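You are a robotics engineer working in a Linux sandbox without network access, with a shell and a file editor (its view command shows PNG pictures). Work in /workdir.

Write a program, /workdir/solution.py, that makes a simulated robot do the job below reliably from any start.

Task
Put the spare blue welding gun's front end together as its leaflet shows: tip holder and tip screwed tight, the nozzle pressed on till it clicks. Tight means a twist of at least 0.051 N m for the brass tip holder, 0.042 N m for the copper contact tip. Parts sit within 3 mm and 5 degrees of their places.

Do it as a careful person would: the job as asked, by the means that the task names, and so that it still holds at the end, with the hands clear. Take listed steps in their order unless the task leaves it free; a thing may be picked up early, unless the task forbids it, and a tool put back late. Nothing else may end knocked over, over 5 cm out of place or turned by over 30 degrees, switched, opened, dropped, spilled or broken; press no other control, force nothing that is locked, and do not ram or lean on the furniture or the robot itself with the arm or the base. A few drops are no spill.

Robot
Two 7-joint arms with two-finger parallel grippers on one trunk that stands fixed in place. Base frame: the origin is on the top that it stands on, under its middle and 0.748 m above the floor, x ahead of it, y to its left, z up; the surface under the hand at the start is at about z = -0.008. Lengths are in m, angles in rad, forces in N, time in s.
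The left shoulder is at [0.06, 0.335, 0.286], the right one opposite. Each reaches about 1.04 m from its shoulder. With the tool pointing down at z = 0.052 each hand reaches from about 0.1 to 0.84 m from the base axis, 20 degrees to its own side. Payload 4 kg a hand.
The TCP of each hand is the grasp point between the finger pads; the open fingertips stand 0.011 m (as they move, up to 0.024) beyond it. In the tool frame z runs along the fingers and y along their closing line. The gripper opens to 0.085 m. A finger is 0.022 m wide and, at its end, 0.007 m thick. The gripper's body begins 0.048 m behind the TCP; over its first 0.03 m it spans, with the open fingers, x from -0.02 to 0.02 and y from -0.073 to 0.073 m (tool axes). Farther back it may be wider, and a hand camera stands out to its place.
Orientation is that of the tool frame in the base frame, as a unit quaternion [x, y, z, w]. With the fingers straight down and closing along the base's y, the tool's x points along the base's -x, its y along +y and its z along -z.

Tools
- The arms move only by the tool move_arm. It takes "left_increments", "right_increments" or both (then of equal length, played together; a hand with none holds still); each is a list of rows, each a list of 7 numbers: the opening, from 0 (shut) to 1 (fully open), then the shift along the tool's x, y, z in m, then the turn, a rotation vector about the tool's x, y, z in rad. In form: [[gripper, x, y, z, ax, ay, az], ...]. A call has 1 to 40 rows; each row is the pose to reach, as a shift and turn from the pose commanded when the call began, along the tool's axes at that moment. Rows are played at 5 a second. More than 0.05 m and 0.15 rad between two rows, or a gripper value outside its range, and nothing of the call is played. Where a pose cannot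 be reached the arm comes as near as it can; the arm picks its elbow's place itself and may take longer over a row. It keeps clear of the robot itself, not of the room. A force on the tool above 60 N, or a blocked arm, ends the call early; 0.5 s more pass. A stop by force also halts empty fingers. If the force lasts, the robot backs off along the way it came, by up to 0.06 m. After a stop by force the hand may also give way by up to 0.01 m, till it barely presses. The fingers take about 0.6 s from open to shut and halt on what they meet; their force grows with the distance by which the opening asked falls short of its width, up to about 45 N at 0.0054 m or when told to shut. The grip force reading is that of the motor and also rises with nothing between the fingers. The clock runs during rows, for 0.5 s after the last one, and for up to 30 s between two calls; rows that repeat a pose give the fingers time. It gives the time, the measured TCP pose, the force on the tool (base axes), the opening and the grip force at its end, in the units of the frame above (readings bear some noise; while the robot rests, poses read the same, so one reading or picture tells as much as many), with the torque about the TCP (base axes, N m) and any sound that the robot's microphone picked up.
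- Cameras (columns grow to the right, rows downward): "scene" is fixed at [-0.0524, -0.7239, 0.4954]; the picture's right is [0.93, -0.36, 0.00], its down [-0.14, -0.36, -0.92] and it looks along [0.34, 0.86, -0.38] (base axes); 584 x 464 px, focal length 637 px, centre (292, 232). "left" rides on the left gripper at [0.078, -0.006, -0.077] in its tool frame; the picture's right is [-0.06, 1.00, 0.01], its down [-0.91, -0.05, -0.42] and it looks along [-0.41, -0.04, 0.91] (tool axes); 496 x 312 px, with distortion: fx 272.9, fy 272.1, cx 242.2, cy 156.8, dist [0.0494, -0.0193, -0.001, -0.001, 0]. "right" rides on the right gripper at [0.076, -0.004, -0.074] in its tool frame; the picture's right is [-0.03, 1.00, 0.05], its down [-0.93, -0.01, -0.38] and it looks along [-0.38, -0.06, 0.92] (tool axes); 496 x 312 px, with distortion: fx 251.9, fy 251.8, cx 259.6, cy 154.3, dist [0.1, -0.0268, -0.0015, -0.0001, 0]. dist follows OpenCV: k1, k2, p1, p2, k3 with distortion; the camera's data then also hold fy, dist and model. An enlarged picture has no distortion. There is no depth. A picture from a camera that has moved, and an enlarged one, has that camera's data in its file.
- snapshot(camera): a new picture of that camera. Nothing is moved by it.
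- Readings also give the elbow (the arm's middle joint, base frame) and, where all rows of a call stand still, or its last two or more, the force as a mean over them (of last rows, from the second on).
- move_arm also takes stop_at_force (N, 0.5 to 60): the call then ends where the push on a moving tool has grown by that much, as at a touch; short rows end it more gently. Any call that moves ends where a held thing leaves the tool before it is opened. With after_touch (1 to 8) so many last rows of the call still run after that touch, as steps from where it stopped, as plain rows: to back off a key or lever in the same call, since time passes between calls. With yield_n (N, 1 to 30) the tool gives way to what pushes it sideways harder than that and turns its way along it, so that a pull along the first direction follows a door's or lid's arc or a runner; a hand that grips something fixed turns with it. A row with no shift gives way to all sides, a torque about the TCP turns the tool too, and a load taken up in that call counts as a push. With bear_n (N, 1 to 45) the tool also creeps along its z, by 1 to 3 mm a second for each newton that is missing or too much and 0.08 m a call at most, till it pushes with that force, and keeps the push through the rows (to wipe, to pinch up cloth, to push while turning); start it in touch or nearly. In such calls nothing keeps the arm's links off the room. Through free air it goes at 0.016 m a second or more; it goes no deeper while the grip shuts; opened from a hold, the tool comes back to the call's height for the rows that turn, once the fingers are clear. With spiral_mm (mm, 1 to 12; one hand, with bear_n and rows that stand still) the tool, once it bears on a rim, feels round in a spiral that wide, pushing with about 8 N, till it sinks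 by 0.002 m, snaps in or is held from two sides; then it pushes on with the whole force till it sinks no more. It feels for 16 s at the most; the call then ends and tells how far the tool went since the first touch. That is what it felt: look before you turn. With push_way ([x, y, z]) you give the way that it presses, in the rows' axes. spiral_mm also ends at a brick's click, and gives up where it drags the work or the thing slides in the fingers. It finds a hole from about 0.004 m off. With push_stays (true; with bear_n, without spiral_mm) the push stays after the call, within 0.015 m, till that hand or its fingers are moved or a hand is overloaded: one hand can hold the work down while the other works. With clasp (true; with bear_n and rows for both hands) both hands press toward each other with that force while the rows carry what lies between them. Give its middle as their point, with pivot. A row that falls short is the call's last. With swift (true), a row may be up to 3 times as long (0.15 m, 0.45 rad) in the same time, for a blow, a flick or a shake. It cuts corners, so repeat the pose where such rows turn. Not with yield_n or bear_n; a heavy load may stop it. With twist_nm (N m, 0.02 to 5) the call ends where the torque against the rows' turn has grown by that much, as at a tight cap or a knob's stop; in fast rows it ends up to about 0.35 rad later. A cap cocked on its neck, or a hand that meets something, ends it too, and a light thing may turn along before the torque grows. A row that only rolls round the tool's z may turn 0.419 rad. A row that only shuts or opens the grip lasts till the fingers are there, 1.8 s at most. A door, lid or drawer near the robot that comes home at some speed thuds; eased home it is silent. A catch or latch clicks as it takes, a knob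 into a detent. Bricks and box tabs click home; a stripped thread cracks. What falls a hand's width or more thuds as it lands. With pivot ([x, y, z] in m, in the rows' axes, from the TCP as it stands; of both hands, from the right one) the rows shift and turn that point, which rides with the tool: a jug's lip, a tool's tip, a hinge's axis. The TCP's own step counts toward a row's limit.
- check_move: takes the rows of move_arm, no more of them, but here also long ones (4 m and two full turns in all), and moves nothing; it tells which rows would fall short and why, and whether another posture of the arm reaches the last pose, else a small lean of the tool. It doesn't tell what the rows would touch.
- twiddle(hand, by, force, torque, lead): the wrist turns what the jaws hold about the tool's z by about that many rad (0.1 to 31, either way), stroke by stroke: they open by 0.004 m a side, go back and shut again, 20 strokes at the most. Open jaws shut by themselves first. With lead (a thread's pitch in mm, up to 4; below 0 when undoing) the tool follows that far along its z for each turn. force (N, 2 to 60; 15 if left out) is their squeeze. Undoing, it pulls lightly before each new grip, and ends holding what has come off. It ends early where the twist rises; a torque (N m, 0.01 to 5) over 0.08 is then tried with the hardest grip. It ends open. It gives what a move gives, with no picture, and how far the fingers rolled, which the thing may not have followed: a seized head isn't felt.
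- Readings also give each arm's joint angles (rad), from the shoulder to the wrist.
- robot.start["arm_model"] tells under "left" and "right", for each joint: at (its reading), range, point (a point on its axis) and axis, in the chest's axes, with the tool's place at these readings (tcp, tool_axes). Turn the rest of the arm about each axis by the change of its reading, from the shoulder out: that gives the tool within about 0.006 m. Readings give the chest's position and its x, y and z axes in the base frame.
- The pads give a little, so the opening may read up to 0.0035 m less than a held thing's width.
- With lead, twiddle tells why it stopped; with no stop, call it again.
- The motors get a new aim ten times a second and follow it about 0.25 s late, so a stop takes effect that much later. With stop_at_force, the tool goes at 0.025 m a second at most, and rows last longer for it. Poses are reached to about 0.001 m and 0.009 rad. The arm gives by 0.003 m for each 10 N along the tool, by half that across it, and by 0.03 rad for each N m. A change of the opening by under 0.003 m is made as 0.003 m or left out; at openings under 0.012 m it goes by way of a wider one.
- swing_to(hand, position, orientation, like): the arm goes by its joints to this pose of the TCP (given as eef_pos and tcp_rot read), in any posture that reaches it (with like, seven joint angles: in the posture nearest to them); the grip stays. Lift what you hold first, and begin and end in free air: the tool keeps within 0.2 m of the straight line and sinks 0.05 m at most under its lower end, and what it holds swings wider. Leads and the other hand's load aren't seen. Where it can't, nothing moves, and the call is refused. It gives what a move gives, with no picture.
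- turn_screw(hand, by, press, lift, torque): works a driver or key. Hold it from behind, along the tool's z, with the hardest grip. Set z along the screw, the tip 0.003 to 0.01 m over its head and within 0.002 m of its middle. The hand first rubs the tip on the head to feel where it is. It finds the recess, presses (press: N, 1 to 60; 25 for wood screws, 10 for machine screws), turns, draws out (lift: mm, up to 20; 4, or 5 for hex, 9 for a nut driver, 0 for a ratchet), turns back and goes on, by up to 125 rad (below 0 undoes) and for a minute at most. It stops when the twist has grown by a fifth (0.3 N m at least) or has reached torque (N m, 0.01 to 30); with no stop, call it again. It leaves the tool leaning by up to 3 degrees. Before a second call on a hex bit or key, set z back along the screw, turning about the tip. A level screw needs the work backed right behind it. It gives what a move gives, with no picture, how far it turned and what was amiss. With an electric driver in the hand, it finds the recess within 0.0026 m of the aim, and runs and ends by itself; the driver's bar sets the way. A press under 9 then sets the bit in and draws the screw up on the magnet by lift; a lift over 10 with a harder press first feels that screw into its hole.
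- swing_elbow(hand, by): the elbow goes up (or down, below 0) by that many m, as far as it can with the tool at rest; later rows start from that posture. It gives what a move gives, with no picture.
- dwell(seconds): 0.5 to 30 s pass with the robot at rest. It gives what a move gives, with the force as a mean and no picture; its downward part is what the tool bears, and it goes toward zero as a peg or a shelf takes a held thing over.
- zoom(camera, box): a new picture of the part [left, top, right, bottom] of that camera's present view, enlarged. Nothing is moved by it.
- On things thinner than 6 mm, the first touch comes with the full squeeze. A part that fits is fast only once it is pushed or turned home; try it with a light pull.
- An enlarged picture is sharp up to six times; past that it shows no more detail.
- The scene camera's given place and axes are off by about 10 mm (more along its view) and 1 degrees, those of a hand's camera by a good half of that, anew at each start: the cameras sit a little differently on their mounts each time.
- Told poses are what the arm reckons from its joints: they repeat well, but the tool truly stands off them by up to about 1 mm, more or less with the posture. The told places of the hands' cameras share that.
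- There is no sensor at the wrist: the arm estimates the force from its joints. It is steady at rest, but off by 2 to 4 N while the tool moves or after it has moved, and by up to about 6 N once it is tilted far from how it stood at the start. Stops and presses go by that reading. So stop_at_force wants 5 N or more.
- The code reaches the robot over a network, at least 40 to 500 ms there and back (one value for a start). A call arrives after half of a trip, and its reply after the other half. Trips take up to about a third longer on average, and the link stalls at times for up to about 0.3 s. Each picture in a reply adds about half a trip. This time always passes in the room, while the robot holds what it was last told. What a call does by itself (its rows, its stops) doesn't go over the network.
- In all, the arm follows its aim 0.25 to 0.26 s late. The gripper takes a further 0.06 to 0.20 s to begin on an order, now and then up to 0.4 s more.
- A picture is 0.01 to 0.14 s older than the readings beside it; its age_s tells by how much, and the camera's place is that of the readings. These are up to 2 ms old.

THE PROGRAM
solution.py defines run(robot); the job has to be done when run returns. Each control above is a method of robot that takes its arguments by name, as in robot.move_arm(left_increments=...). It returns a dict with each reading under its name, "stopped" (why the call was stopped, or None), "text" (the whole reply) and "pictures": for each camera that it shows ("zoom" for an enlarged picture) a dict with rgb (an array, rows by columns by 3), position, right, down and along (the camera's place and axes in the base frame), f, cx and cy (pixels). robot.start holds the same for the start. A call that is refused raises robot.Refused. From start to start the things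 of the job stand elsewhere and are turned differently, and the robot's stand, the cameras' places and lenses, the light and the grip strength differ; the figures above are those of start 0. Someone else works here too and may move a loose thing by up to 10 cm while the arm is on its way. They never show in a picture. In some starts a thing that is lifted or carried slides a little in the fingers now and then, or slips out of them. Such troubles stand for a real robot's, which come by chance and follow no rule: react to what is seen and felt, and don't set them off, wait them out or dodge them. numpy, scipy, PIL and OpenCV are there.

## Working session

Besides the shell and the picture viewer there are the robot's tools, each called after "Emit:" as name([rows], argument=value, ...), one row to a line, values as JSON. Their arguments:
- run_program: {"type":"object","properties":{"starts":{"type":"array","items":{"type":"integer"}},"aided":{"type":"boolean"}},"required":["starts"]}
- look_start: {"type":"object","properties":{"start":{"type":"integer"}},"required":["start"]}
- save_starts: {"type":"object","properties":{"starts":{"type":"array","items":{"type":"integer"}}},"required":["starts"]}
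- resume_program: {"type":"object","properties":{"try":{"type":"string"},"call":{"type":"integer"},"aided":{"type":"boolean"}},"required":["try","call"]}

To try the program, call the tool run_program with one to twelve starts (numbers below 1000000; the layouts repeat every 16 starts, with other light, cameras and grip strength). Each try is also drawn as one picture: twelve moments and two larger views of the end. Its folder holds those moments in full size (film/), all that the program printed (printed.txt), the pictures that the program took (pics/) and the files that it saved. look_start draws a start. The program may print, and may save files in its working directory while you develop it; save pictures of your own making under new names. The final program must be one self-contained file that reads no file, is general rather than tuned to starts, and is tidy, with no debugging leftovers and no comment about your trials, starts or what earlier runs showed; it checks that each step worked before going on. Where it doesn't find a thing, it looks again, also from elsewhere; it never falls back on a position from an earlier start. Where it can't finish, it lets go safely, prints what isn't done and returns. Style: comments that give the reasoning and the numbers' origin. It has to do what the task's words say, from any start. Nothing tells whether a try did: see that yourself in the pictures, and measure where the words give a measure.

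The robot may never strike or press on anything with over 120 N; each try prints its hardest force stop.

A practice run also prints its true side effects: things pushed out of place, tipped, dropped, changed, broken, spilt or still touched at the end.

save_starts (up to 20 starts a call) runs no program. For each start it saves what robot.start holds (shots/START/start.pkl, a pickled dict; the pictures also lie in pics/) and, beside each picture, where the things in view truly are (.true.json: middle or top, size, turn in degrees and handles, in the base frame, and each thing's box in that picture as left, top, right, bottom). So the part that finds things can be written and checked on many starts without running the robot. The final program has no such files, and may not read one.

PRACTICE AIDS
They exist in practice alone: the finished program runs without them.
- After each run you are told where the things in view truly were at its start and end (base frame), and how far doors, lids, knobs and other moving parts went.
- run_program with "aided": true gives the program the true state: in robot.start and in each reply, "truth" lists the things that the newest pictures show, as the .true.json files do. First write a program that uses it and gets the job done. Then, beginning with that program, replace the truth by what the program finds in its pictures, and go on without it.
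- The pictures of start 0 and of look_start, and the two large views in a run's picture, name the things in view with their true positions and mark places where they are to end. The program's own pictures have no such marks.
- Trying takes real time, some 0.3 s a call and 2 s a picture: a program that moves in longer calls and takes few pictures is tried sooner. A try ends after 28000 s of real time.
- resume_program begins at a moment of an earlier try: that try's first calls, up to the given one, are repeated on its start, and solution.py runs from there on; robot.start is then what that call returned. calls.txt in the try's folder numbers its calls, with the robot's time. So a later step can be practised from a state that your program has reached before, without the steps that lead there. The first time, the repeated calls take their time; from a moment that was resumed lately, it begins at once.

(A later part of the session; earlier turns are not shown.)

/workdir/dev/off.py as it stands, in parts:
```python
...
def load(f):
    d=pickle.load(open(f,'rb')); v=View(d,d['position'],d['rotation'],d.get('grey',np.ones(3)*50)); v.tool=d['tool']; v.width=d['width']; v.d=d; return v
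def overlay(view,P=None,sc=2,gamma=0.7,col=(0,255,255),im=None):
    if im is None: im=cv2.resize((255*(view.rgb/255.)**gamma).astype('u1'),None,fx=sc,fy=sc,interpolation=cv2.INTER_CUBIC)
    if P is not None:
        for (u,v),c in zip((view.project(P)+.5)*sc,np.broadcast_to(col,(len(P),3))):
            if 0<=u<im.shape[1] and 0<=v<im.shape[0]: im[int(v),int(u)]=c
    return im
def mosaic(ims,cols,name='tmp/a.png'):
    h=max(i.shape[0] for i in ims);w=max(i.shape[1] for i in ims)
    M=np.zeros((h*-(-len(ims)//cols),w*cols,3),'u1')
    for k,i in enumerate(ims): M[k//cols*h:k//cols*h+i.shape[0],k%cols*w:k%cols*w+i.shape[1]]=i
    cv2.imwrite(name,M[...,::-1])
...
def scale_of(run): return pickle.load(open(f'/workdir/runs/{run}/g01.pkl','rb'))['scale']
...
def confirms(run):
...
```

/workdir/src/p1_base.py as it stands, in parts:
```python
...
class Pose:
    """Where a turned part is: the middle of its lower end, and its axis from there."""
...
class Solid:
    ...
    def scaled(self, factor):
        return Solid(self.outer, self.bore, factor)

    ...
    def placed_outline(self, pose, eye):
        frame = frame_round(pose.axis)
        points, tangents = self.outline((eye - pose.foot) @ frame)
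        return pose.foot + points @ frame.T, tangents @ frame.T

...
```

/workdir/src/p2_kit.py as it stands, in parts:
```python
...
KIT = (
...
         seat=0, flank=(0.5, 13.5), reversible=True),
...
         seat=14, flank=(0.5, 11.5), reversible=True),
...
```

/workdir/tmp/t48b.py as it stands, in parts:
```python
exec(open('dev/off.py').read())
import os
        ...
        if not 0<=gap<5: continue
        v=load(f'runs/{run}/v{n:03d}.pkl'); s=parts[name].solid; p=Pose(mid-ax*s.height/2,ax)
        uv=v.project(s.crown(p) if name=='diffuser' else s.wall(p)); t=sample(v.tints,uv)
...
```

View /workdir/tmp/a.png

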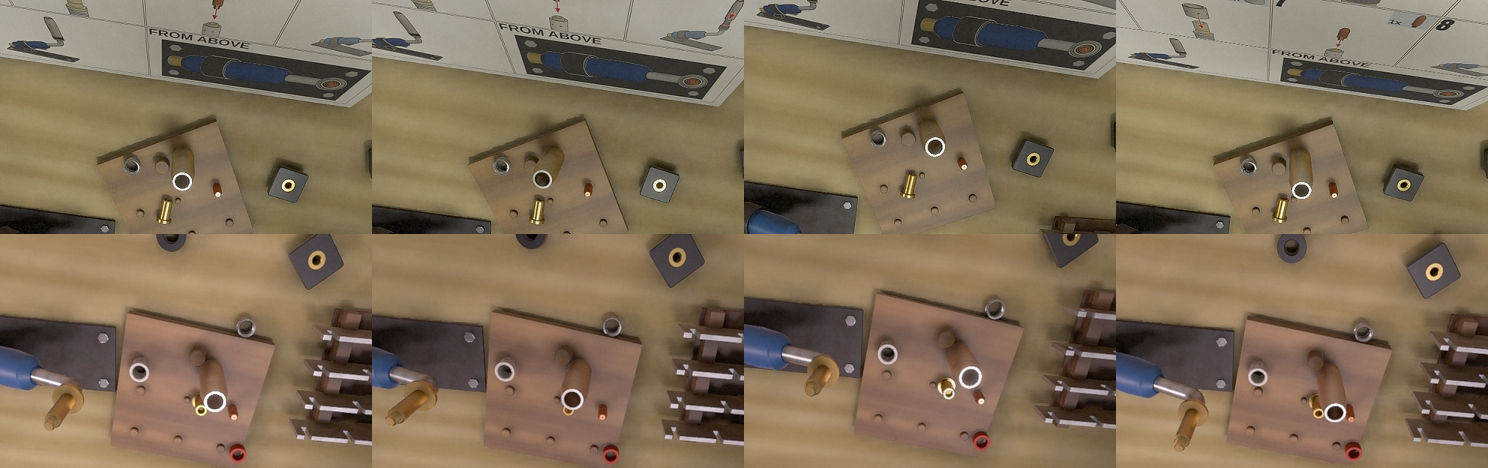

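```bash
cd /workdir && cat > tmp/t53.py <<'EOF'
exec(open('dev/off.py').read())
ims=[]
for a in sys.argv[1:]:
    r,n=a.split(':'); n=int(n); run=f'02{r[0]}_start{r[2:]}' if r[1]=='_' else r
    name,_,nums,mid,ax,gap=next(c for c in confirms(run) if c[1]==n); s=[p for p in KIT if p.name==name][0].scaled(scale_of(run)).solid
    v=load(f'runs/{run}/v{n:03d}.pkl'); im=overlay(v,s.placed_outline(Pose(mid-ax*s.height/2,ax),v.position)[0][::3],sc=.7)[:,50:300].copy(); cv2.putText(im,a,(2,12),0,.45,(255,255,0)); ims.append(im)
mosaic(ims,6)
EOF
python3 tmp/t53.py 5_48:46 5_48:81 5_48:100 5_48:164 5_53:363 5_59:315 7_53:217 8_72:38 5_53:207 5_52:226 4_56:424 4_56:574 4_63:275 4_63:289 4_63:302 4_63:365 4_63:428 5_59:103
```

```text
(no output)
```

View /workdir/tmp/a.png

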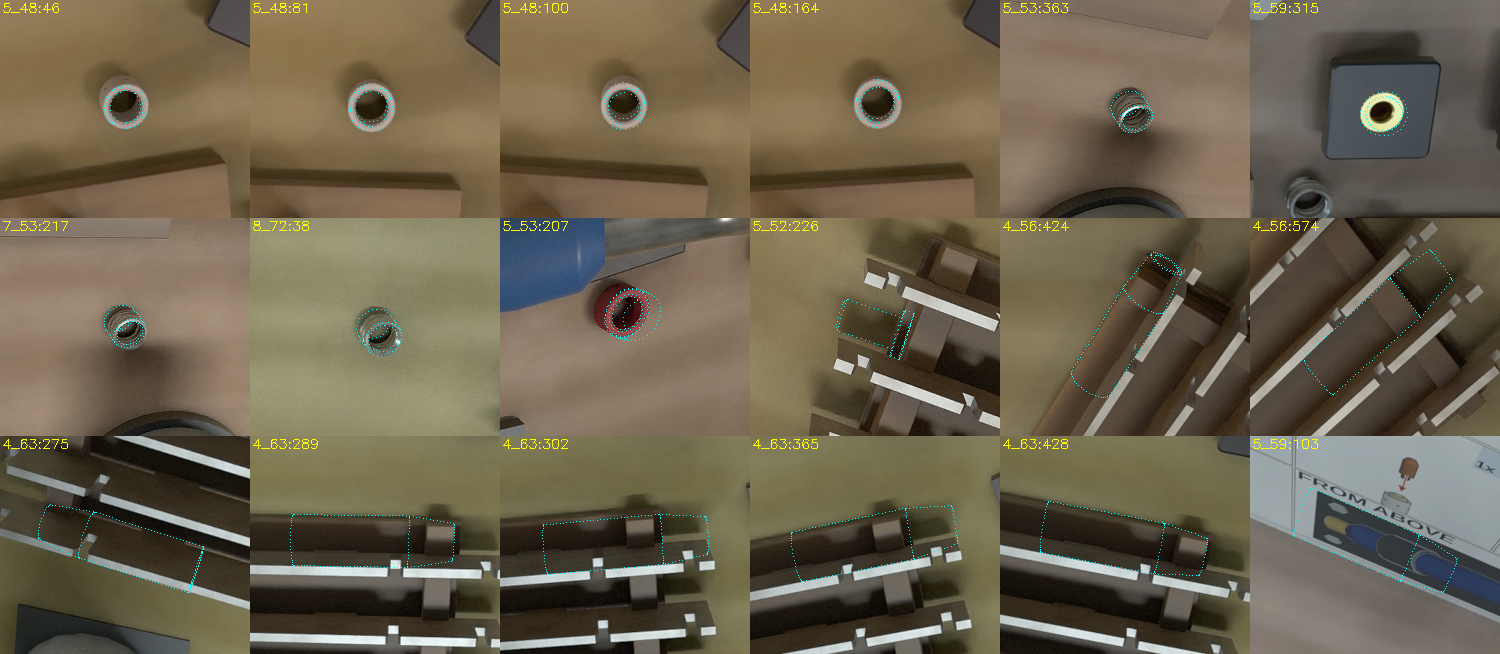

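```bash
cd /workdir && wc -l src/*.py && cat src/p1_base.py src/p2_kit.py
```

```text
   382 src/p1_base.py
    81 src/p2_kit.py
   252 src/p3_hand.py
   306 src/p4_bench.py
   108 src/p5_gun.py
   215 src/p6_survey.py
   204 src/p7_grasp.py
   354 src/p8_job.py
  1902 total
"""Assemble the front end of the spare welding gun."""
import re
from dataclasses import dataclass, replace
from functools import cached_property
from itertools import product

import cv2
import numpy as np
from scipy import ndimage
from scipy.spatial import ConvexHull, cKDTree
from scipy.spatial.transform import Rotation

MM = 1e-3
AHEAD, _, UP = np.eye(3)


class Trouble(Exception):
    """A step did not work out; the text says what was seen or felt."""


class Lost(Trouble):
    """The part isn't where it was taken to be; place is where to look for it first."""

    def __init__(self, text, place):
        super().__init__(text)
        self.place = place


# ---------------------------------------------------------------- geometry

def unit(v):
    return v / np.maximum(np.linalg.norm(v, axis=-1, keepdims=True), 1e-12)


def turn(vector):
    return Rotation.from_rotvec(vector).as_matrix()


def turn_vector(matrix):
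    return Rotation.from_matrix(matrix).as_rotvec()


def heading(angle):
    """Level unit vector(s) at this azimuth."""
    angle = np.asarray(angle, float)
    return np.stack([np.cos(angle), np.sin(angle), 0 * angle], -1)


def azimuth_of(v):
    return np.arctan2(v[1], v[0])


def angle_between(a, b):
    return np.arccos(np.clip(unit(a) @ unit(b), -1, 1))


def frame_round(axis):
    """Some right-handed frame whose z is the axis."""
    x = unit(np.cross([0, 1.0, 0] if abs(axis[2]) > 0.9 else UP, axis))
    return np.c_[x, np.cross(axis, x), axis]


def axes_near(axis, reach, step):
    """The axis tilted by up to reach to all sides."""
    return turn(grid(span(reach, step), span(reach, step), [0]) @ frame_round(axis).T) @ axis


def tool_frame(azimuth, lean=0.0):
    """Fingers down, the camera's side toward azimuth; lean > 0 lifts that side."""
    return turn(UP * azimuth) @ turn([0, -lean, 0]) @ np.diag([1.0, -1.0, -1.0])


def grid(*ranges):
    """All combinations of the given values, one per row."""
    return np.stack(np.meshgrid(*ranges, indexing='ij'), -1).reshape(-1, len(ranges)).astype(float)


def span(reach, step):
    """Values from -reach to reach that include zero."""
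    count = int(round(reach / step))
    return np.arange(-count, count + 1) * step


def sample(image, uv):
    """Bilinear look-up at any array of pixel places; zero outside the image."""
    flat = np.nan_to_num(np.asarray(uv, np.float32).reshape(-1, 2), nan=-9.0)
    rows = np.vstack([flat, np.zeros((-len(flat) % 1024 or 1024, 2), np.float32)])
    values = cv2.remap(image, rows.reshape(-1, 1024, 2), None, cv2.INTER_LINEAR)
    return values.reshape(-1, *image.shape[2:])[:len(flat)].reshape(*np.shape(uv)[:-1], *image.shape[2:])


@dataclass(frozen=True)
class Pose:
    """Where a turned part is: the middle of its lower end, and its axis from there."""
    foot: np.ndarray
    axis: np.ndarray

    def at(self, height):
        return self.foot + self.axis * height

    def seen_from(self, position, rotation):
        return Pose((self.foot - position) @ rotation, self.axis @ rotation)

    def carried_by(self, position, rotation):
        return Pose(position + rotation @ self.foot, rotation @ self.axis)


class Solid:
    """A turned body, given by (radius, height) corners of its outside and of its bore."""

    def __init__(self, outer, bore=(), scale=MM):
        self.outer = np.array(outer, float) * scale
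        self.bore = np.array(bore, float).reshape(-1, 2) * scale
        self.radius = self.outer[:, 0].max()
        self.height = self.outer[-1, 1]

    def scaled(self, factor):
        return Solid(self.outer, self.bore, factor)

    def radius_at(self, height):
        return np.interp(height, self.outer[:, 1], self.outer[:, 0], left=0, right=0)

    def _hides(self, points, eye):
        steps = np.r_[np.arange(0.3, 4, 0.3), np.arange(4, 60, 1.5)] * MM
        ray = points[:, None] + steps[None, :, None] * unit(eye - points)[:, None]
        r, z, skin = np.hypot(ray[..., 0], ray[..., 1]), ray[..., 2], 0.03 * MM
        inside = (r < self.radius_at(z) - skin) & (z > self.outer[0, 1] + skin) & (z < self.height - skin)
        if len(self.bore):
            inside &= r > np.interp(z, self.bore[:, 1], self.bore[:, 0], left=0, right=0) + skin
        return inside.any(1)

    def outline(self, eye, step=0.6 * MM):
        """Points and tangents of the rims and flanks that an eye sees, all in the body's frame."""
        points, tangents = [], []
        for r, z in np.vstack([self.outer, self.bore]):
            out = heading(np.linspace(0, 2 * np.pi, int(2 * np.pi * r / step) + 1, endpoint=False))
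            points.append(out * r + UP * z)
            tangents.append(np.cross(UP, out))
        for (r0, z0), (r1, z1) in zip(self.outer, self.outer[1:]):
            slope = (r1 - r0) / max(z1 - z0, 1e-9)
            graze = (r0 + slope * (eye[2] - z0)) / max(np.hypot(*eye[:2]), 1e-9)
            if z1 - z0 > 1.6 * MM and abs(graze) < 1:
                rise = np.arange(step / 2, z1 - z0, step)[:, None]
                for out in heading(azimuth_of(eye) + np.array([-1, 1]) * np.arccos(graze)):
                    points.append(out * (r0 + slope * rise) + UP * (z0 + rise))
                    tangents.append(np.tile(out * slope + UP, (len(rise), 1)))
        points, tangents = np.vstack(points), np.vstack(tangents)
        shown = ~self._hides(points, eye)
        return points[shown], tangents[shown]

    def placed_outline(self, pose, eye):
        frame = frame_round(pose.axis)
        points, tangents = self.outline((eye - pose.foot) @ frame)
        return pose.foot + points @ frame.T, tangents @ frame.T

    def wall(self, pose):
        """Points in the middle of the wall: from any side, the picture shows the body's colour there."""
        heights = np.linspace(0.25, 0.95, 5) * self.height
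        inner = np.interp(heights, self.bore[:, 1], self.bore[:, 0]) if len(self.bore) else 0
        radii = (self.radius_at(heights) + inner) / 2
        points = radii[:, None, None] * heading(np.arange(12) * np.pi / 6) + heights[:, None, None] * UP
        return pose.foot + points.reshape(-1, 3) @ frame_round(pose.axis).T

    def crown(self, pose):
        """Points on the side of a ring that faces up."""
        if pose.axis[2] < 0.7:
            return pose.at(np.linspace(0.15, 0.85, 24)[:, None] * self.height) + UP * self.radius
        circle = heading(np.arange(24) * np.pi / 12) @ frame_round(pose.axis).T
        return pose.at(self.height) + circle * (self.outer[-1, 0] + self.bore[-1, 0]) / 2

    def middle_height(self, rise):
        """How high its middle is when it rests on a floor and its axis has this upward part."""
        return (self.outer[:, 0] * np.sqrt(max(1 - rise ** 2, 0)) - (self.outer[:, 1] - self.height / 2) * rise).max()

    @cached_property
    def templates(self):
        """Outline points and tangents for eyes over +x, every 5 degrees from the axis.

        Each has 64 points, spread evenly as that eye sees them and sorted round the middle.
        """
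        table = []
        for angle in np.radians(np.arange(2.5, 180, 5)):
            middle, facing = UP * self.height / 2, turn([0, angle, 0])
            points, tangents = self.outline(middle + 0.3 * facing[:, 2])
            flat = (points - middle) @ facing[:, :2]
            gaps = np.where(np.linalg.norm(tangents @ facing[:, :2], axis=1) > 0.3, np.inf, 0)
            picked = []
            for _ in range(64):
                picked.append(gaps.argmax())
                gaps = np.minimum(gaps, np.linalg.norm(flat - flat[picked[-1]], axis=1))
            picked.sort(key=lambda index: azimuth_of(flat[index]))
            table.append((points[picked], tangents[picked]))
        return np.array(table, np.float32)


# ---------------------------------------------------------------- pictures

class View:
    """An undistorted picture with its camera's pose."""

    def __init__(self, picture, position, rotation, grey):
        self.rgb, self.grey = picture['rgb'], grey
        self.f, self.centre = picture['f'], np.array([picture['cx'], picture['cy']]) - 0.5
        self.size = np.array(self.rgb.shape[1::-1])
        self.position, self.rotation = position, rotation
        self._fields = {}

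    @cached_property
    def tints(self):
        """Lightness, redness and yellowness: logarithms, against the grey of the finger pads."""
        logs = np.log(cv2.GaussianBlur(self.rgb.astype(np.float32), (0, 0), 1.0) / self.grey + 0.08)
        return (logs @ np.array([[1 / 3, 1 / 3, 1 / 3], [1, -1, 0], [0, 1, -1]]).T).astype(np.float32)

    @cached_property
    def slopes(self):
        """Gradients of brightness and two colour differences, in units of the picture's grain."""
        mix = np.array([[1 / 3, 1 / 3, 1 / 3], [1, -1, 0], [0.5, 0.5, -1]], np.float32)
        image = cv2.GaussianBlur(self.rgb.astype(np.float32) @ mix.T, (0, 0), 1.0)
        gx, gy = cv2.Sobel(image, -1, 1, 0) / 8, cv2.Sobel(image, -1, 0, 1) / 8
        fine = gx - cv2.GaussianBlur(gx, (0, 0), 3.0)
        grain = np.maximum(1.48 * np.median(np.abs(fine), axis=(0, 1)), [0.35, 0.2, 0.2]).astype(np.float32)
        return gx / grain, gy / grain

    def edge_field(self, blur):
        """Edge direction as a doubled angle; its length nears 1 on any edge well over the grain."""
        blur = max(0.5, round(2 * blur) / 2)
        if blur not in self._fields:
            gx, gy = self.slopes
            xx, yy, xy = (cv2.GaussianBlur((a * b).sum(2), (0, 0), 0.6) for a, b in ((gx, gx), (gy, gy), (gx, gy)))
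            # Dividing by the strongest edge nearby keeps the ridge of a glaring edge as thin as any other.
            level = cv2.dilate(xx + yy, np.ones((5, 5), np.uint8)) + 30
            field = cv2.GaussianBlur(np.dstack([xx - yy, 2 * xy]) / level[..., None], (0, 0), blur)
            self._fields[blur] = field * np.float32(np.hypot(1.1, blur) / 1.1)
        return self._fields[blur]

    def project(self, points):
        seen = (points - self.position) @ self.rotation
        return self.centre + self.f * seen[..., :2] / np.maximum(seen[..., 2:], 1e-3)

    def shows(self, points, margin=0.0):
        uv = self.project(points)
        return ((uv > margin) & (uv < self.size - 1 - margin)).all(-1)

    def rays(self, uv):
        uv = np.asarray(uv, float)
        return np.concatenate([(uv - self.centre) / self.f, np.ones_like(uv[..., :1])], -1) @ self.rotation.T

    def on_level(self, uv, z):
        """Where the rays of these pixels meet the level plane at z."""
        rays = self.rays(uv)
        return self.position + rays * ((z - self.position[2]) / np.minimum(rays[..., 2], -1e-3))[..., None]

    def pixels_per_metre(self, point):
        return self.f / max((point - self.position) @ self.rotation[:, 2], 0.02)

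    def normals(self, points, tangents):
        along = unit(self.project(points + 1e-4 * tangents) - self.project(points))
        return np.stack([-along[..., 1], along[..., 0]], -1)

    def agreement(self, uv, normals, blur):
        """For each pixel place: about 1 on an edge with that normal, 0 on none, -1 on one across it."""
        field = sample(self.edge_field(blur), uv)
        nx, ny = normals[..., 0], normals[..., 1]
        return np.clip(field[..., 0] * (nx * nx - ny * ny) + field[..., 1] * 2 * nx * ny, -1, 1)

    def nearest_edges(self, uv, normals, reach):
        """Distance along each normal to the likeliest edge within about reach pixels, and its weight."""
        steps = np.arange(-np.ceil(reach) - 1, np.ceil(reach) + 1.1, 0.5)
        places = uv[:, None] + steps[None, :, None] * normals[:, None]
        gx, gy = (sample(slope, places) for slope in self.slopes)
        nx, ny = normals[:, None, :1], normals[:, None, 1:]
        across = np.linalg.norm(gx * nx + gy * ny, axis=2)
        along = np.linalg.norm(gy * nx - gx * ny, axis=2)
        middle = across[:, 2:-2]
        peak = (middle >= across[:, 1:-3]) & (middle > across[:, 3:-1])
        peak &= (middle > 4) & (middle > 1.5 * along[:, 2:-2])
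        merit = peak * np.sqrt(middle) * np.exp(-(steps[2:-2] / reach) ** 2)
        row, best = np.arange(len(uv)), merit.argmax(1) + 2
        before, top, after = (across[row, best + k] for k in (-2, 0, 2))
        offset = steps[best] + np.clip(0.5 * (after - before) / np.maximum(2 * top - before - after, 1e-6), -0.5, 0.5)
        return offset, peak.any(1) * np.minimum(top / 15, 1)


def in_all(views, points, margin):
    return np.all([view.shows(points, margin) for view in views], 0)


def outline_scores(solid, view, feet, axes, slack):
    """How well the picture's edges follow the solid at many poses at once (0 to 1); slack is in m."""
    axes = np.broadcast_to(axes, feet.shape)
    toward = unit(view.position - feet - axes * solid.height / 2)
    side = unit(np.cross(axes, toward))
    frames = (np.stack([np.cross(side, axes), side, axes], 1) @ view.rotation).astype(np.float32)
    origins = ((feet - view.position) @ view.rotation).astype(np.float32)
    bins = np.minimum(np.degrees(np.arccos(np.clip((toward * axes).sum(1), -1, 1))) // 5, 35).astype(int)
    blur = slack * view.pixels_per_metre(feet.mean(0))
    scores = []
    for k in range(0, len(feet), 2000):
        batch = slice(k, k + 2000)
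        points = solid.templates[bins[batch], 0] @ frames[batch] + origins[batch, None]
        tangents = solid.templates[bins[batch], 1] @ frames[batch]
        flat = points[..., :2] / np.maximum(points[..., 2:], 1e-3)
        along = unit(tangents[..., :2] - flat * tangents[..., 2:])
        normals = np.stack([-along[..., 1], along[..., 0]], -1)
        sectors = view.agreement(view.centre + view.f * flat, normals, blur).reshape(-1, 8, 8).mean(2)
        # A thing that is there has edges all round; a chance fit has them on one or two sides.
        scores.append(sectors.mean(1) - 0.5 * sectors.std(1))
    return np.concatenate(scores)


def best_pose(solid, views, middles, axes, slack):
    """Of all these middles with all these axes, the pose whose outline fits the views best, and its score."""
    axes, middles = np.repeat(axes, len(middles), 0), np.tile(middles, (len(axes), 1))
    feet = middles - axes * solid.height / 2
    scores = np.mean([outline_scores(solid, view, feet, axes, slack) for view in views], 0)
    best = scores.argmax()
    return Pose(feet[best], axes[best]), float(scores[best])


def peaks(places, scores, apart, count):
    """Indices of the highest scores whose places lie that far apart."""
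    scores, picked = np.array(scores, float), []
    while len(picked) < count and len(scores) and scores.max() > -np.inf:
        picked.append(scores.argmax())
        scores[np.linalg.norm((places - places[picked[-1]])[:, :2], axis=1) < apart] = -np.inf
    return picked


def fit_edges(outline_of, views, spread, reaches):
    """Robust least squares of a model's outline on the pictures' edges.

    outline_of(x, view) gives the outline's points and tangents for parameters x, and a function that
    moves these points by a small change of x. x starts at zero and is held there as loosely as spread
    says. reaches (m) are the search widths of the rounds. Gives x and the share of the outline that
    lies on edges.
    """
    spread = np.array(spread, float)
    x = np.zeros(len(spread))
    for reach in reaches:
        stiffness, pull, supports = np.eye(len(x)), -x / spread, []
        for view in views:
            points, tangents, moved = outline_of(x, view)
            uv, normals = view.project(points), view.normals(points, tangents)
            pixels = max(reach * view.pixels_per_metre(points.mean(0)), 1.5)
            offset, weight = view.nearest_edges(uv, normals, pixels)
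            shown = max(view.shows(points, 2).sum(), len(points) / 5)
            supports.append(np.sum((weight > 0) & (np.abs(offset) < 0.6 * pixels)) / shown)
            # Neighbouring points err alike, so ten of them count as one measurement good to a pixel.
            weight = 0.1 * weight / (1 + (3 * offset / pixels) ** 2) * 10 / pixels
            rates = np.array([((view.project(moved(step)) - uv) * normals).sum(1) * 1e3
                              for step in np.diag(spread) * 1e-3])
            stiffness += (rates * weight) @ rates.T
            pull += (rates * weight) @ offset
        x = x + np.linalg.solve(stiffness, pull) * spread
    return x, float(np.mean(supports))


FINE = np.array([1.0, 0.7, 0.5, 0.35, 0.25, 0.2, 0.2]) * MM


def fit_solid(solid, views, pose, shift=(3 * MM,) * 3, tilt=1e-6, size=1e-6, above=-1.0, flanks=True):
    """Refine a pose on the edges. Gives the pose, the size factor and the share of outline found.

    shift, tilt and size say how free each is. Only the outline above that height on the solid counts,
    and without flanks only its rims.
    """
    sideways = frame_round(pose.axis)[:, :2]

    def pose_of(x):
        axis = turn(sideways @ x[3:5]) @ pose.axis
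        return Pose(pose.at(solid.height / 2) + x[:3] - axis * solid.height / 2 * (1 + x[5]), axis)

    def outline_of(x, view):
        points, tangents = solid.scaled(1 + x[5]).placed_outline(pose_of(x), view.position)
        counted = ((points - pose_of(x).foot) @ pose.axis > above) & (flanks | (np.abs(tangents @ pose.axis) < 0.5))
        points, tangents = points[counted], tangents[counted]
        arms = points - pose.at(solid.height / 2) - x[:3]
        return points, tangents, lambda d: points + d[:3] + np.cross(sideways @ d[3:5], arms) + d[5] * arms

    x, support = fit_edges(outline_of, views, [*shift, tilt, tilt, size], FINE)
    return pose_of(x), 1 + x[5], support


# ---------------------------------------------------------------- the kit
# Profiles are in mm, measured in enlarged pictures. The whole kit comes a few percent larger or
# smaller; that one factor is measured on the gun's neck. Heights on the gun count from its flange.

NECK = Solid([(12.43, -4), (12.43, 0), (5.92, 0), (5.92, 38.8), (4.7, 40.3), (3.93, 40.3), (3.93, 47.4), (3, 49)])
FLANGE_HEIGHT = 115.4 * MM
BOARD_SIDE, BOARD_HEIGHT, PLATE_HEIGHT = 150 * MM, 14 * MM, 5 * MM
PEG, MIDDLE_PEG, PEG_PITCH = Solid([(5, 0), (5, 6)]), Solid([(3.4, 0), (3.4, 6)]), 50 * MM


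def ring(outer, bore, height):
    return Solid([(outer - 0.4, 0), (outer, 0.4), (outer, height - 0.4), (outer - 0.4, height)],
                 [(bore + 0.8, 0), (bore, 0.8), (bore, height - 0.8), (bore + 0.8, height)])


@dataclass(frozen=True, eq=False)
class Part:
    name: str
    solid: Solid
    colour: tuple          # ranges of its lightness, redness and yellowness; see View.tints
    seat: float            # height of its foot on the gun when it is home
    flank: tuple           # the straight stretch of its side that the pads may hold
    keep: float = -9.0     # the pads stay above this height on it, clear of its collar and of the gun
    widest: tuple = ()     # a stretch that the pads may hold in any way, just to move it
    proud: float = 0.0     # how much higher than home it rests before it is screwed or pressed
    reversible: bool = False
    coiled: bool = False
    ceramic: bool = False
    clicks: bool = False
    sunk: float = 0.0      # how deep it stands in the board
    pitch: float = 0.0     # of its thread, mm
    torque: float = 0.0    # to tighten it with, N m

    def scaled(self, factor):
        mm = factor * MM
        return replace(self, solid=self.solid.scaled(factor), seat=self.seat * mm, proud=self.proud * mm,
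                       flank=tuple(h * mm for h in self.flank), widest=tuple(h * mm for h in self.widest),
                       keep=self.keep * mm, sunk=self.sunk * mm)

    def floor(self, pose):
        """The height of what it rests on in this pose."""
        return skin(self.solid, pose)[:, 2].min() + self.sunk * (pose.axis[2] > 0.7)


# In the leaflet's order. The torques are twice the least that counts as tight, as the arm only
# estimates them; the holder gets the higher one, so that tightening the tip doesn't move it.
KIT = (
    Part('heat shield', ring(13.5, 6.4, 14), ((-1.3, 0.6), (-0.07, 0.05), (-0.16, 0.05)),
         seat=0, flank=(0.5, 13.5), reversible=True),
    Part('insulator', ring(9.5, 6.4, 12), ((-1.2, 0.6), (0.65, 1.4), (-0.25, 0.55)),
         seat=14, flank=(0.5, 11.5), reversible=True),
    Part('spring', Solid([(8.7, 0), (8.7, 13)], [(6.8, 0), (6.8, 13)]), ((-0.5, 0.9), (-0.04, 0.15), (-0.1, 0.17)),
         seat=26, flank=(0.5, 12.5), reversible=True, coiled=True),
    Part('tip holder', Solid([(9.5, 0), (9.5, 3.5), (9, 4), (6.4, 4), (6.4, 27), (5.45, 28)],
                             [(5, 0), (4.2, 0.8), (3.3, 27.3), (3.95, 28)]), ((-0.8, 1.7), (0, 0.38), (0.42, 1.8)),
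         seat=40.5, flank=(5, 26.5), keep=6.5, widest=(0, 3.5), proud=5.2, pitch=1.25, torque=0.11),
    Part('diffuser', ring(9.7, 7, 20), ((0.7, 2), (-0.05, 0.05), (-0.1, 0.07)),
         seat=44.5, flank=(0.5, 19.5), reversible=True, ceramic=True),
    Part('contact tip', Solid([(2.2, 0), (3, 0.8), (3, 7), (5, 7), (5, 25.7), (2.8, 31)]),
         ((-1.1, 1.2), (0.42, 1.1), (0.3, 2)),
         seat=61.4, flank=(8, 25.5), keep=8, widest=(7, 25.5), proud=3.7, sunk=7, pitch=1.0, torque=0.085),
    Part('nozzle', Solid([(12.5, 0), (12.5, 58.5), (9.25, 81)], [(10, 0), (10, 58), (7.25, 81)]),
         ((-0.9, 1.8), (-0.06, 0.38), (-0.12, 0.7)),
         seat=14, flank=(22, 58), keep=18, widest=(0.5, 40), proud=14.6, clicks=True),
)


def stacked(base, part, height):
    """The outside of base with a part slipped over it, its foot at that height."""
    low, high = height + part.sunk, height + part.solid.height
    own = part.solid.outer[part.solid.outer[:, 1] >= part.sunk - 1e-6] + [0, height]
    corners = [base.outer[base.outer[:, 1] < low - 0.05 * MM], [[base.radius_at(low - 0.05 * MM), low]], own]
    if base.height > high + 0.5 * MM:
        corners += [[[base.radius_at(high + 0.05 * MM), high]], base.outer[base.outer[:, 1] > high + 0.05 * MM]]
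        bore = base.bore
    else:
        bore = part.solid.bore[-2:] + [0, height]
    corners = np.vstack(corners)
    return Solid(corners[corners[:, 0] > 0], bore, 1.0)
```

```bash
cd /workdir && cat src/p4_bench.py
```

```text
# ---------------------------------------------------------------- the bench
GRAZE = 1 * MM    # floors count as this much lower, since a fingertip may well brush them


def balls(points, radius):
    """Obstacles are kept as rows of x, y, z and a radius."""
    return np.c_[points, np.broadcast_to(radius, len(points))]


def rod(start, end, radius):
    count = int(np.linalg.norm(np.subtract(end, start)) / (0.4 * radius)) + 2
    return balls(np.linspace(start, end, count), radius)


def skin(solid, pose):
    """Points all over a turned body, 3 mm apart or less."""
    heights = np.arange(solid.outer[0, 1], solid.height, 3 * MM)
    rims = np.vstack([solid.outer, solid.bore, np.c_[solid.radius_at(heights), heights]])
    points = rims[:, None, :1] * heading(np.arange(24) * np.pi / 12) + rims[:, None, 1:] * UP
    return pose.foot + points.reshape(-1, 3) @ frame_round(pose.axis).T


@dataclass(frozen=True)
class Slab:
    """A flat block on the bench: the middle of its top, its turn and its half sides."""
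    top: np.ndarray
    azimuth: float
    half: np.ndarray

    def outside(self, points):
        """How far points lie beyond its sides, seen from above; below zero over it."""
        return (np.abs((points - self.top) @ turn(UP * self.azimuth))[..., :2] - self.half).max(-1)

    def shifted(self, shift):
        return replace(self, top=self.top + shift)

    def rim(self, count=100):
        corners = np.array([(1, 1, 0), (-1, 1, 0), (-1, -1, 0), (1, -1, 0), (1, 1, 0)]) * [*self.half, 0]
        corners = self.top + corners @ turn(UP * self.azimuth).T
        points = np.linspace(corners[:-1], corners[1:], count, endpoint=False)
        return points.reshape(-1, 3), np.tile(unit(np.diff(corners, axis=0)), (count, 1))

    def fitted(self, views):
        """The slab shifted onto the edges in these views, and the share of its rim that lies on edges."""
        def outline_of(x, view):
            points, tangents = Slab(self.top + x[:3], self.azimuth + x[3], self.half).rim()
            return points, tangents, lambda d: points + d[:3] + np.cross(UP * d[3], points - self.top)

        x, support = fit_edges(outline_of, views, [2 * MM, 2 * MM, 0.5 * MM, 0.01], np.array([2.5, 2, 1.5, 1.5]) * MM)
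        return Slab(self.top + x[:3] * [1, 1, 0], self.azimuth + x[3], self.half), support

    def surface(self):
        inner = grid(span(self.half[0] - 5 * MM, 9 * MM), span(self.half[1] - 5 * MM, 9 * MM), [0])
        return np.vstack([self.rim()[0], self.top + inner @ turn(UP * self.azimuth).T])


class Bench:
    """What has been seen: the gun, the board, the loose parts and whatever else stands about."""

    def __init__(self, neck, scale, handle):
        self.neck, self.scale = neck, scale
        self.level = neck.foot[2] - FLANGE_HEIGHT * scale
        # A bare wall shows no edges to measure. It rises some 0.44 m behind the gun, so the hands stop short of that.
        self.limit = neck.foot[0] + 0.37
        self.stack = NECK.scaled(scale)
        self.loose = [part.scaled(scale) for part in KIT]
        self.places, self.board = {}, None
        self.peg_solids = [peg.scaled(scale) for peg in (MIDDLE_PEG, PEG)]
        self.setbacks = {part: [] for part in self.loose}    # places where a part could not be had
        self.clutter, self.seen = np.zeros((0, 3)), np.zeros((0, 3))
        self.backward = unit((handle - neck.foot) * [1, 1, 0])
        # The search for the parts starts from the bench in front of the gun.
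        self.middle = (neck.foot - 0.1 * self.backward) * [1, 1, 0] + UP * self.level

        def at(back, down):
            return neck.foot + (self.backward * back - UP * down) * scale * MM

        # Swan neck, handle and clamp (mm back from the flange and down), and the plate that they stand on.
        self.gun = np.vstack([rod(at(0, 8), at(2, 17), 8 * MM), rod(at(2, 17), at(12, 29), 8 * MM),
                              rod(at(12, 29), at(50, 48), 8 * MM), rod(at(60, 53), at(142, 92), 22 * MM)])
        self.plate = Slab(at(67, 0) + UP * (PLATE_HEIGHT - FLANGE_HEIGHT) * scale, azimuth_of(self.backward),
                          np.array([88, 35]) * scale * MM)

    def floor_under(self, points, margin=0.0):
        """The height of whatever is there to stand on, with the slabs taken wider by margin."""
        floor = np.full(np.shape(points)[:-1], self.level)
        for slab in filter(None, (self.plate, self.board)):
            floor = np.where(slab.outside(points) < margin, slab.top[2], floor)
        return floor

    def rebase(self, part):
        """Take the floors' heights from a part just measured, since the arm's own error changes with its posture."""
        pose = self.places[part]
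        rise = UP * (part.floor(pose) - self.floor_under(pose.at(part.solid.height / 2)))
        if abs(self.level + rise[2] + FLANGE_HEIGHT * self.scale - self.neck.foot[2]) < 4 * MM:
            self.level, self.clutter = self.level + rise[2], self.clutter + rise
            self.plate, self.board = self.plate.shifted(rise), self.board and self.board.shifted(rise)

    def pegs(self):
        """Solid and pose of the board's pegs, three by three, but for those that a part stands on."""
        sites = grid(span(1, 1), span(1, 1), [0]) * PEG_PITCH * self.scale if self.board else ()
        pegs = [(self.peg_solids[bool(site.any())], Pose(self.board.top + turn(UP * self.board.azimuth) @ site, UP))
                for site in sites]
        feet = [pose.foot for pose in self.places.values() if pose.axis[2] > 0.7]
        return [peg for peg in pegs if all(np.linalg.norm((peg[1].foot - foot)[:2]) > 6 * MM for foot in feet)]

    def fit_pegs(self, views, reach, step):
        """Shift the board till its pegs lie on those in the views: a part may lie right against one."""
        shifts = grid(span(reach, step), span(reach, step), [0])
        scores = sum(np.maximum(outline_scores(solid, view, pose.foot + shifts, UP, step / 2), 0) / len(views)
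                     for view in views for solid, pose in self.pegs())
        note('pegs', scores.max(), shifts[scores.argmax()] * 1e3)
        if scores.max() > 0.2:
            self.board = self.board.shifted(shifts[scores.argmax()])

    def taken(self, point):
        """Whether a known part stands or lies at this point."""
        return any(np.linalg.norm((pose.at(height) - point)[:2]) < part.solid.radius
                   for part, pose in self.places.items() for height in np.linspace(0.2, 0.8, 4) * part.solid.height)

    def doubts(self, part, point):
        """After two setbacks at one place, the thing there may only look like the part."""
        return sum(np.linalg.norm(point - place) < 10 * MM for place in self.setbacks[part]) > 1

    def give_up(self, part, why):
        """Forget where a part is. Gives the trouble to raise."""
        self.setbacks[part].append(self.places.pop(part).at(part.solid.height / 2))
        return Lost(why, self.setbacks[part][-1])

    def take_in(self, views):
        """Replace what is known of the clutter wherever all these views reach."""
        if not views:
            return
        spots = grid(np.arange(-0.1, 1, 0.02), span(1, 0.02), [0])
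        self.seen = np.unique(np.vstack([self.seen, spots[in_all(views, spots + UP * self.level, 4)]]), axis=0)
        self.clutter = np.vstack([self.clutter[~in_all(views, self.clutter, 30)], edge_cloud(views, self.level)])

    def strays(self):
        """The clutter's points that none of the known things accounts for."""
        # Heights scatter by 2 mm, and twice that on shadows and wood grain.
        floor = np.maximum(self.floor_under(self.clutter, 8 * MM), self.level + 2 * MM)
        points = self.clutter[self.clutter[:, 2] > floor + 3 * MM]
        known = [skin(self.stack, self.neck)] + [skin(part.solid, pose) for part, pose in self.places.items()]
        points = points[cKDTree(np.vstack(known) * [1, 1, 0.5]).query(points * [1, 1, 0.5])[0] > 7 * MM]
        for solid, pose in self.pegs():
            points = points[np.linalg.norm(points - pose.foot, axis=1) > solid.height + 5 * MM]
        gaps = np.linalg.norm(points[:, None] - self.gun[:, :3], axis=2) - self.gun[:, 3]
        return points[gaps.min(1, initial=1) > 6 * MM]

    def unseen(self):
        """Posts as tall as a leaflet, where the bench ahead of the robot hasn't been looked at."""
        posts = grid(np.arange(0.2, 0.85, 0.06), span(0.9, 0.06), [0])
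        if not len(self.seen):
            return np.zeros((0, 4))
        gap = cKDTree(self.seen).query(posts)[0]
        posts = posts[(gap > 0.06) & (gap < 0.2)]
        return balls(np.vstack([posts + UP * (self.level + z) for z in (0.04, 0.11, 0.18, 0.25)]), 0.04)

    def obstacles(self, without=None):
        """Everything in the way but one part; the stack on the neck is left out with without=NECK."""
        things = [skin(part.solid, pose) for part, pose in self.places.items() if part is not without]
        things += [skin(*peg) for peg in self.pegs()]
        things += [slab.surface() - UP * GRAZE for slab in filter(None, (self.plate, self.board))]
        if without is not NECK:
            things.append(skin(self.stack, self.neck))
        # The cameras see less of the bench's width the higher up, so tall things count as wider.
        strays = self.strays()
        radius = 1 * MM + 0.12 * np.maximum(strays[:, 2] - self.level - 0.05, 0)
        return np.vstack([balls(np.vstack(things), 0.3 * MM), self.gun, balls(strays, radius), self.unseen()])


def bulk(hand, width, load=None):
    """The hand's boxes, and one more round the part that it holds."""
    if load is None:
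        return hand.boxes(width)
    held = skin(load[0].solid, load[1])
    low, high = held.min(0), held.max(0)
    return np.vstack([hand.boxes(width), [low[0], high[0], low[1], high[1], high[2], 5 * MM]])


class Space:
    """Tells how much room a hand has among obstacles."""
    HAND_LENGTH = 0.37

    def __init__(self, obstacles, level, limit):
        self.points, self.radii = obstacles[:, :3].astype(np.float32), obstacles[:, 3]
        self.level, self.limit = level, limit

    def room(self, boxes, position, rotation, margin=0.0):
        """The tightest gap of any box less the margin, as a share of the room wished for that box."""
        x, y, z = rotation.T.astype(np.float32) @ (self.points - position.astype(np.float32)).T
        reach = self.radii + margin + 20 * MM
        near = (z < boxes[:, 4].max() + reach) & (np.abs(y) < 0.085 + reach) & (np.abs(x - 0.02) < 0.085 + reach)
        near &= z > -self.HAND_LENGTH - reach
        x, y, z = x[near], y[near], z[near]
        x0, x1, y0, y1, front, wish = boxes.T[..., None]
        beyond = np.maximum([np.maximum(x0 - x, x - x1), np.maximum(y0 - y, y - y1), z - front], 0)
        gaps = (np.sqrt((beyond ** 2).sum(0)) - self.radii[near]).min(1, initial=1, keepdims=True)
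        for (a, b, c), height in ((rotation[2], position[2] - self.level), (-rotation[0], self.limit - position[0])):
            lowest = np.minimum(a * x0, a * x1) + np.minimum(b * y0, b * y1) + np.minimum(c * front, -c * self.HAND_LENGTH)
            gaps = np.minimum(gaps, height + lowest)
        return float(((gaps - margin) / wish).min())

    def clears_forearm(self, hand, joints):
        elbow, _, wrist = hand.forward(joints)[2][3:6]
        tall = self.points[:, 2] + self.radii > min(elbow[2], wrist[2]) - 0.07
        offsets, along = self.points[tall] - wrist, elbow - wrist
        offsets = offsets - np.clip(offsets @ along / (along @ along), 0, 1)[:, None] * along
        return bool((np.linalg.norm(offsets, axis=1) - self.radii[tall] > 0.06).all())


class Arms:
    """Both hands. One works at a time, while the other waits out at its side."""
    HIGH = 0.36    # TCP height that clears the leaflets, the tallest things here (under 0.29 m)

    def __init__(self, robot):
        self.link = Link(robot)
        self.hands = [Hand(self.link, 'left'), Hand(self.link, 'right')]
        self.bench, self.at_work = None, list(self.hands)

    def other(self, hand):
        return self.hands[hand is self.hands[0]]

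    @staticmethod
    def waiting_pose(hand):
        side = np.sign(hand.shoulder[1])
        return hand.shoulder * [1, 1, 0] + 0.38 * heading(side * 1.1) + UP * 0.42, tool_frame(side * 1.1)

    def space(self, hand, without=None):
        """The bench with the robot itself: this arm's base, the waiting arm, and the post and its clamp."""
        own, other = hand.shoulder, self.other(hand).shoulder
        fixed = [rod(own * [1, 1, 0], own, 0.068), rod(other * [1, 1, 0], other + UP * 0.4, 0.068),
                 rod([0, 0, 0], [0, 0, 0.05], 0.058), rod([0, 0, 0.08], [0.05, 0, 0.08], 0.036),
                 rod([0, 0, 0.1], [-0.1, 0, 0.7], 0.03)]
        return Space(np.vstack([self.bench.obstacles(without), *fixed]), self.bench.level - GRAZE, self.bench.limit + 0.02)

    def withdraw(self, hand):
        self.travel(hand, *self.waiting_pose(hand), alone=False)
        self.at_work = [other for other in self.at_work if other is not hand]

    def travel(self, hand, position, rotation, opening=None, alone=True):
        """Up, across and down to a pose, no higher than the things in between call for."""
        if alone:
            if self.other(hand) in self.at_work:
                self.withdraw(self.other(hand))
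            self.at_work = [hand]
        if opening is not None:
            hand.move(opening=opening, hold=3)
        hand.denied.append((position, rotation))
        try:
            up, over = self.route(hand, position, rotation)
            if np.linalg.norm(up - hand.aim[0]) > 2 * MM:
                hand.move(up, hold=0)
            hand.swing(over, rotation)
            if np.linalg.norm(position - over) > 0.1 * MM:
                hand.move(position)
        except Lost:
            hand.denied.pop()
            raise
        if np.linalg.norm(hand.pose[0] - position) > 5 * MM:
            raise Trouble('the arm fell short of its goal')
        hand.denied.pop()

    def route(self, hand, position, rotation):
        ends = (*hand.aim, hand.reading('joint angles')), (position, rotation, None)
        if hand.posture(position, rotation, 0.0) is None:
            raise Trouble('the place is out of reach')
        if self.bench is None:
            return hand.aim[0], position
        space, boxes = self.space(hand), bulk(hand, max(hand.opening, hand.width), hand.load)
        options = []
        for height in np.arange(min(ends[0][0][2], position[2]), 0.45, 0.03):
            (up, first, leaving), (over, last, arriving) = (self.way_up(hand, space, boxes, *end, height) for end in ends)
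            if first is None or last is None:
                continue
            across = 1.0
            stages = hand.stages(first, last)
            for joints in np.vstack([np.linspace(a, b, int(np.abs(b - a).max() / 0.06) + 2) for a, b in zip(stages, stages[1:])]):
                place, axes = hand.forward(joints)[:2]
                # Room to spare for a part that slides in the fingers, and more in mid swing.
                spare = 10 * MM + 0.12 * min(np.linalg.norm(place - up), np.linalg.norm(place - over), 0.2)
                across = min(across, space.room(boxes, place, axes, spare))
            options.append((min(across, 0) + min(leaving, 0) + min(arriving, 0), height, up, over))
            if across > 0:
                break
        if not options:
            raise Trouble('the arm finds no way there')
        return max(options, key=lambda option: option[:2])[2:]

    @staticmethod
    def way_up(hand, space, boxes, position, rotation, present, height):
        """The roomier way from a pose to that height, straight up or back along the fingers.

        present: the joint angles, if the arm is in that pose now. Screwing may have left one of them at its limit.
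        """
        rise, best = max(height - position[2], 0), (position, None, -np.inf)
        for top in (position - rotation[:, 2] * rise / max(-rotation[2, 2], 0.6), position + UP * rise):
            top[2] = position[2] + rise
            joints = hand.posture(top, rotation, 0.0 if present is None else -0.2, present)
            if joints is not None:
                room = min(space.room(boxes, place, rotation) for place in np.linspace(top, position, int(rise / 0.02) + 1))
                if min(room, 1) >= best[2]:
                    best = top, joints, min(room, 1)
        return best
```

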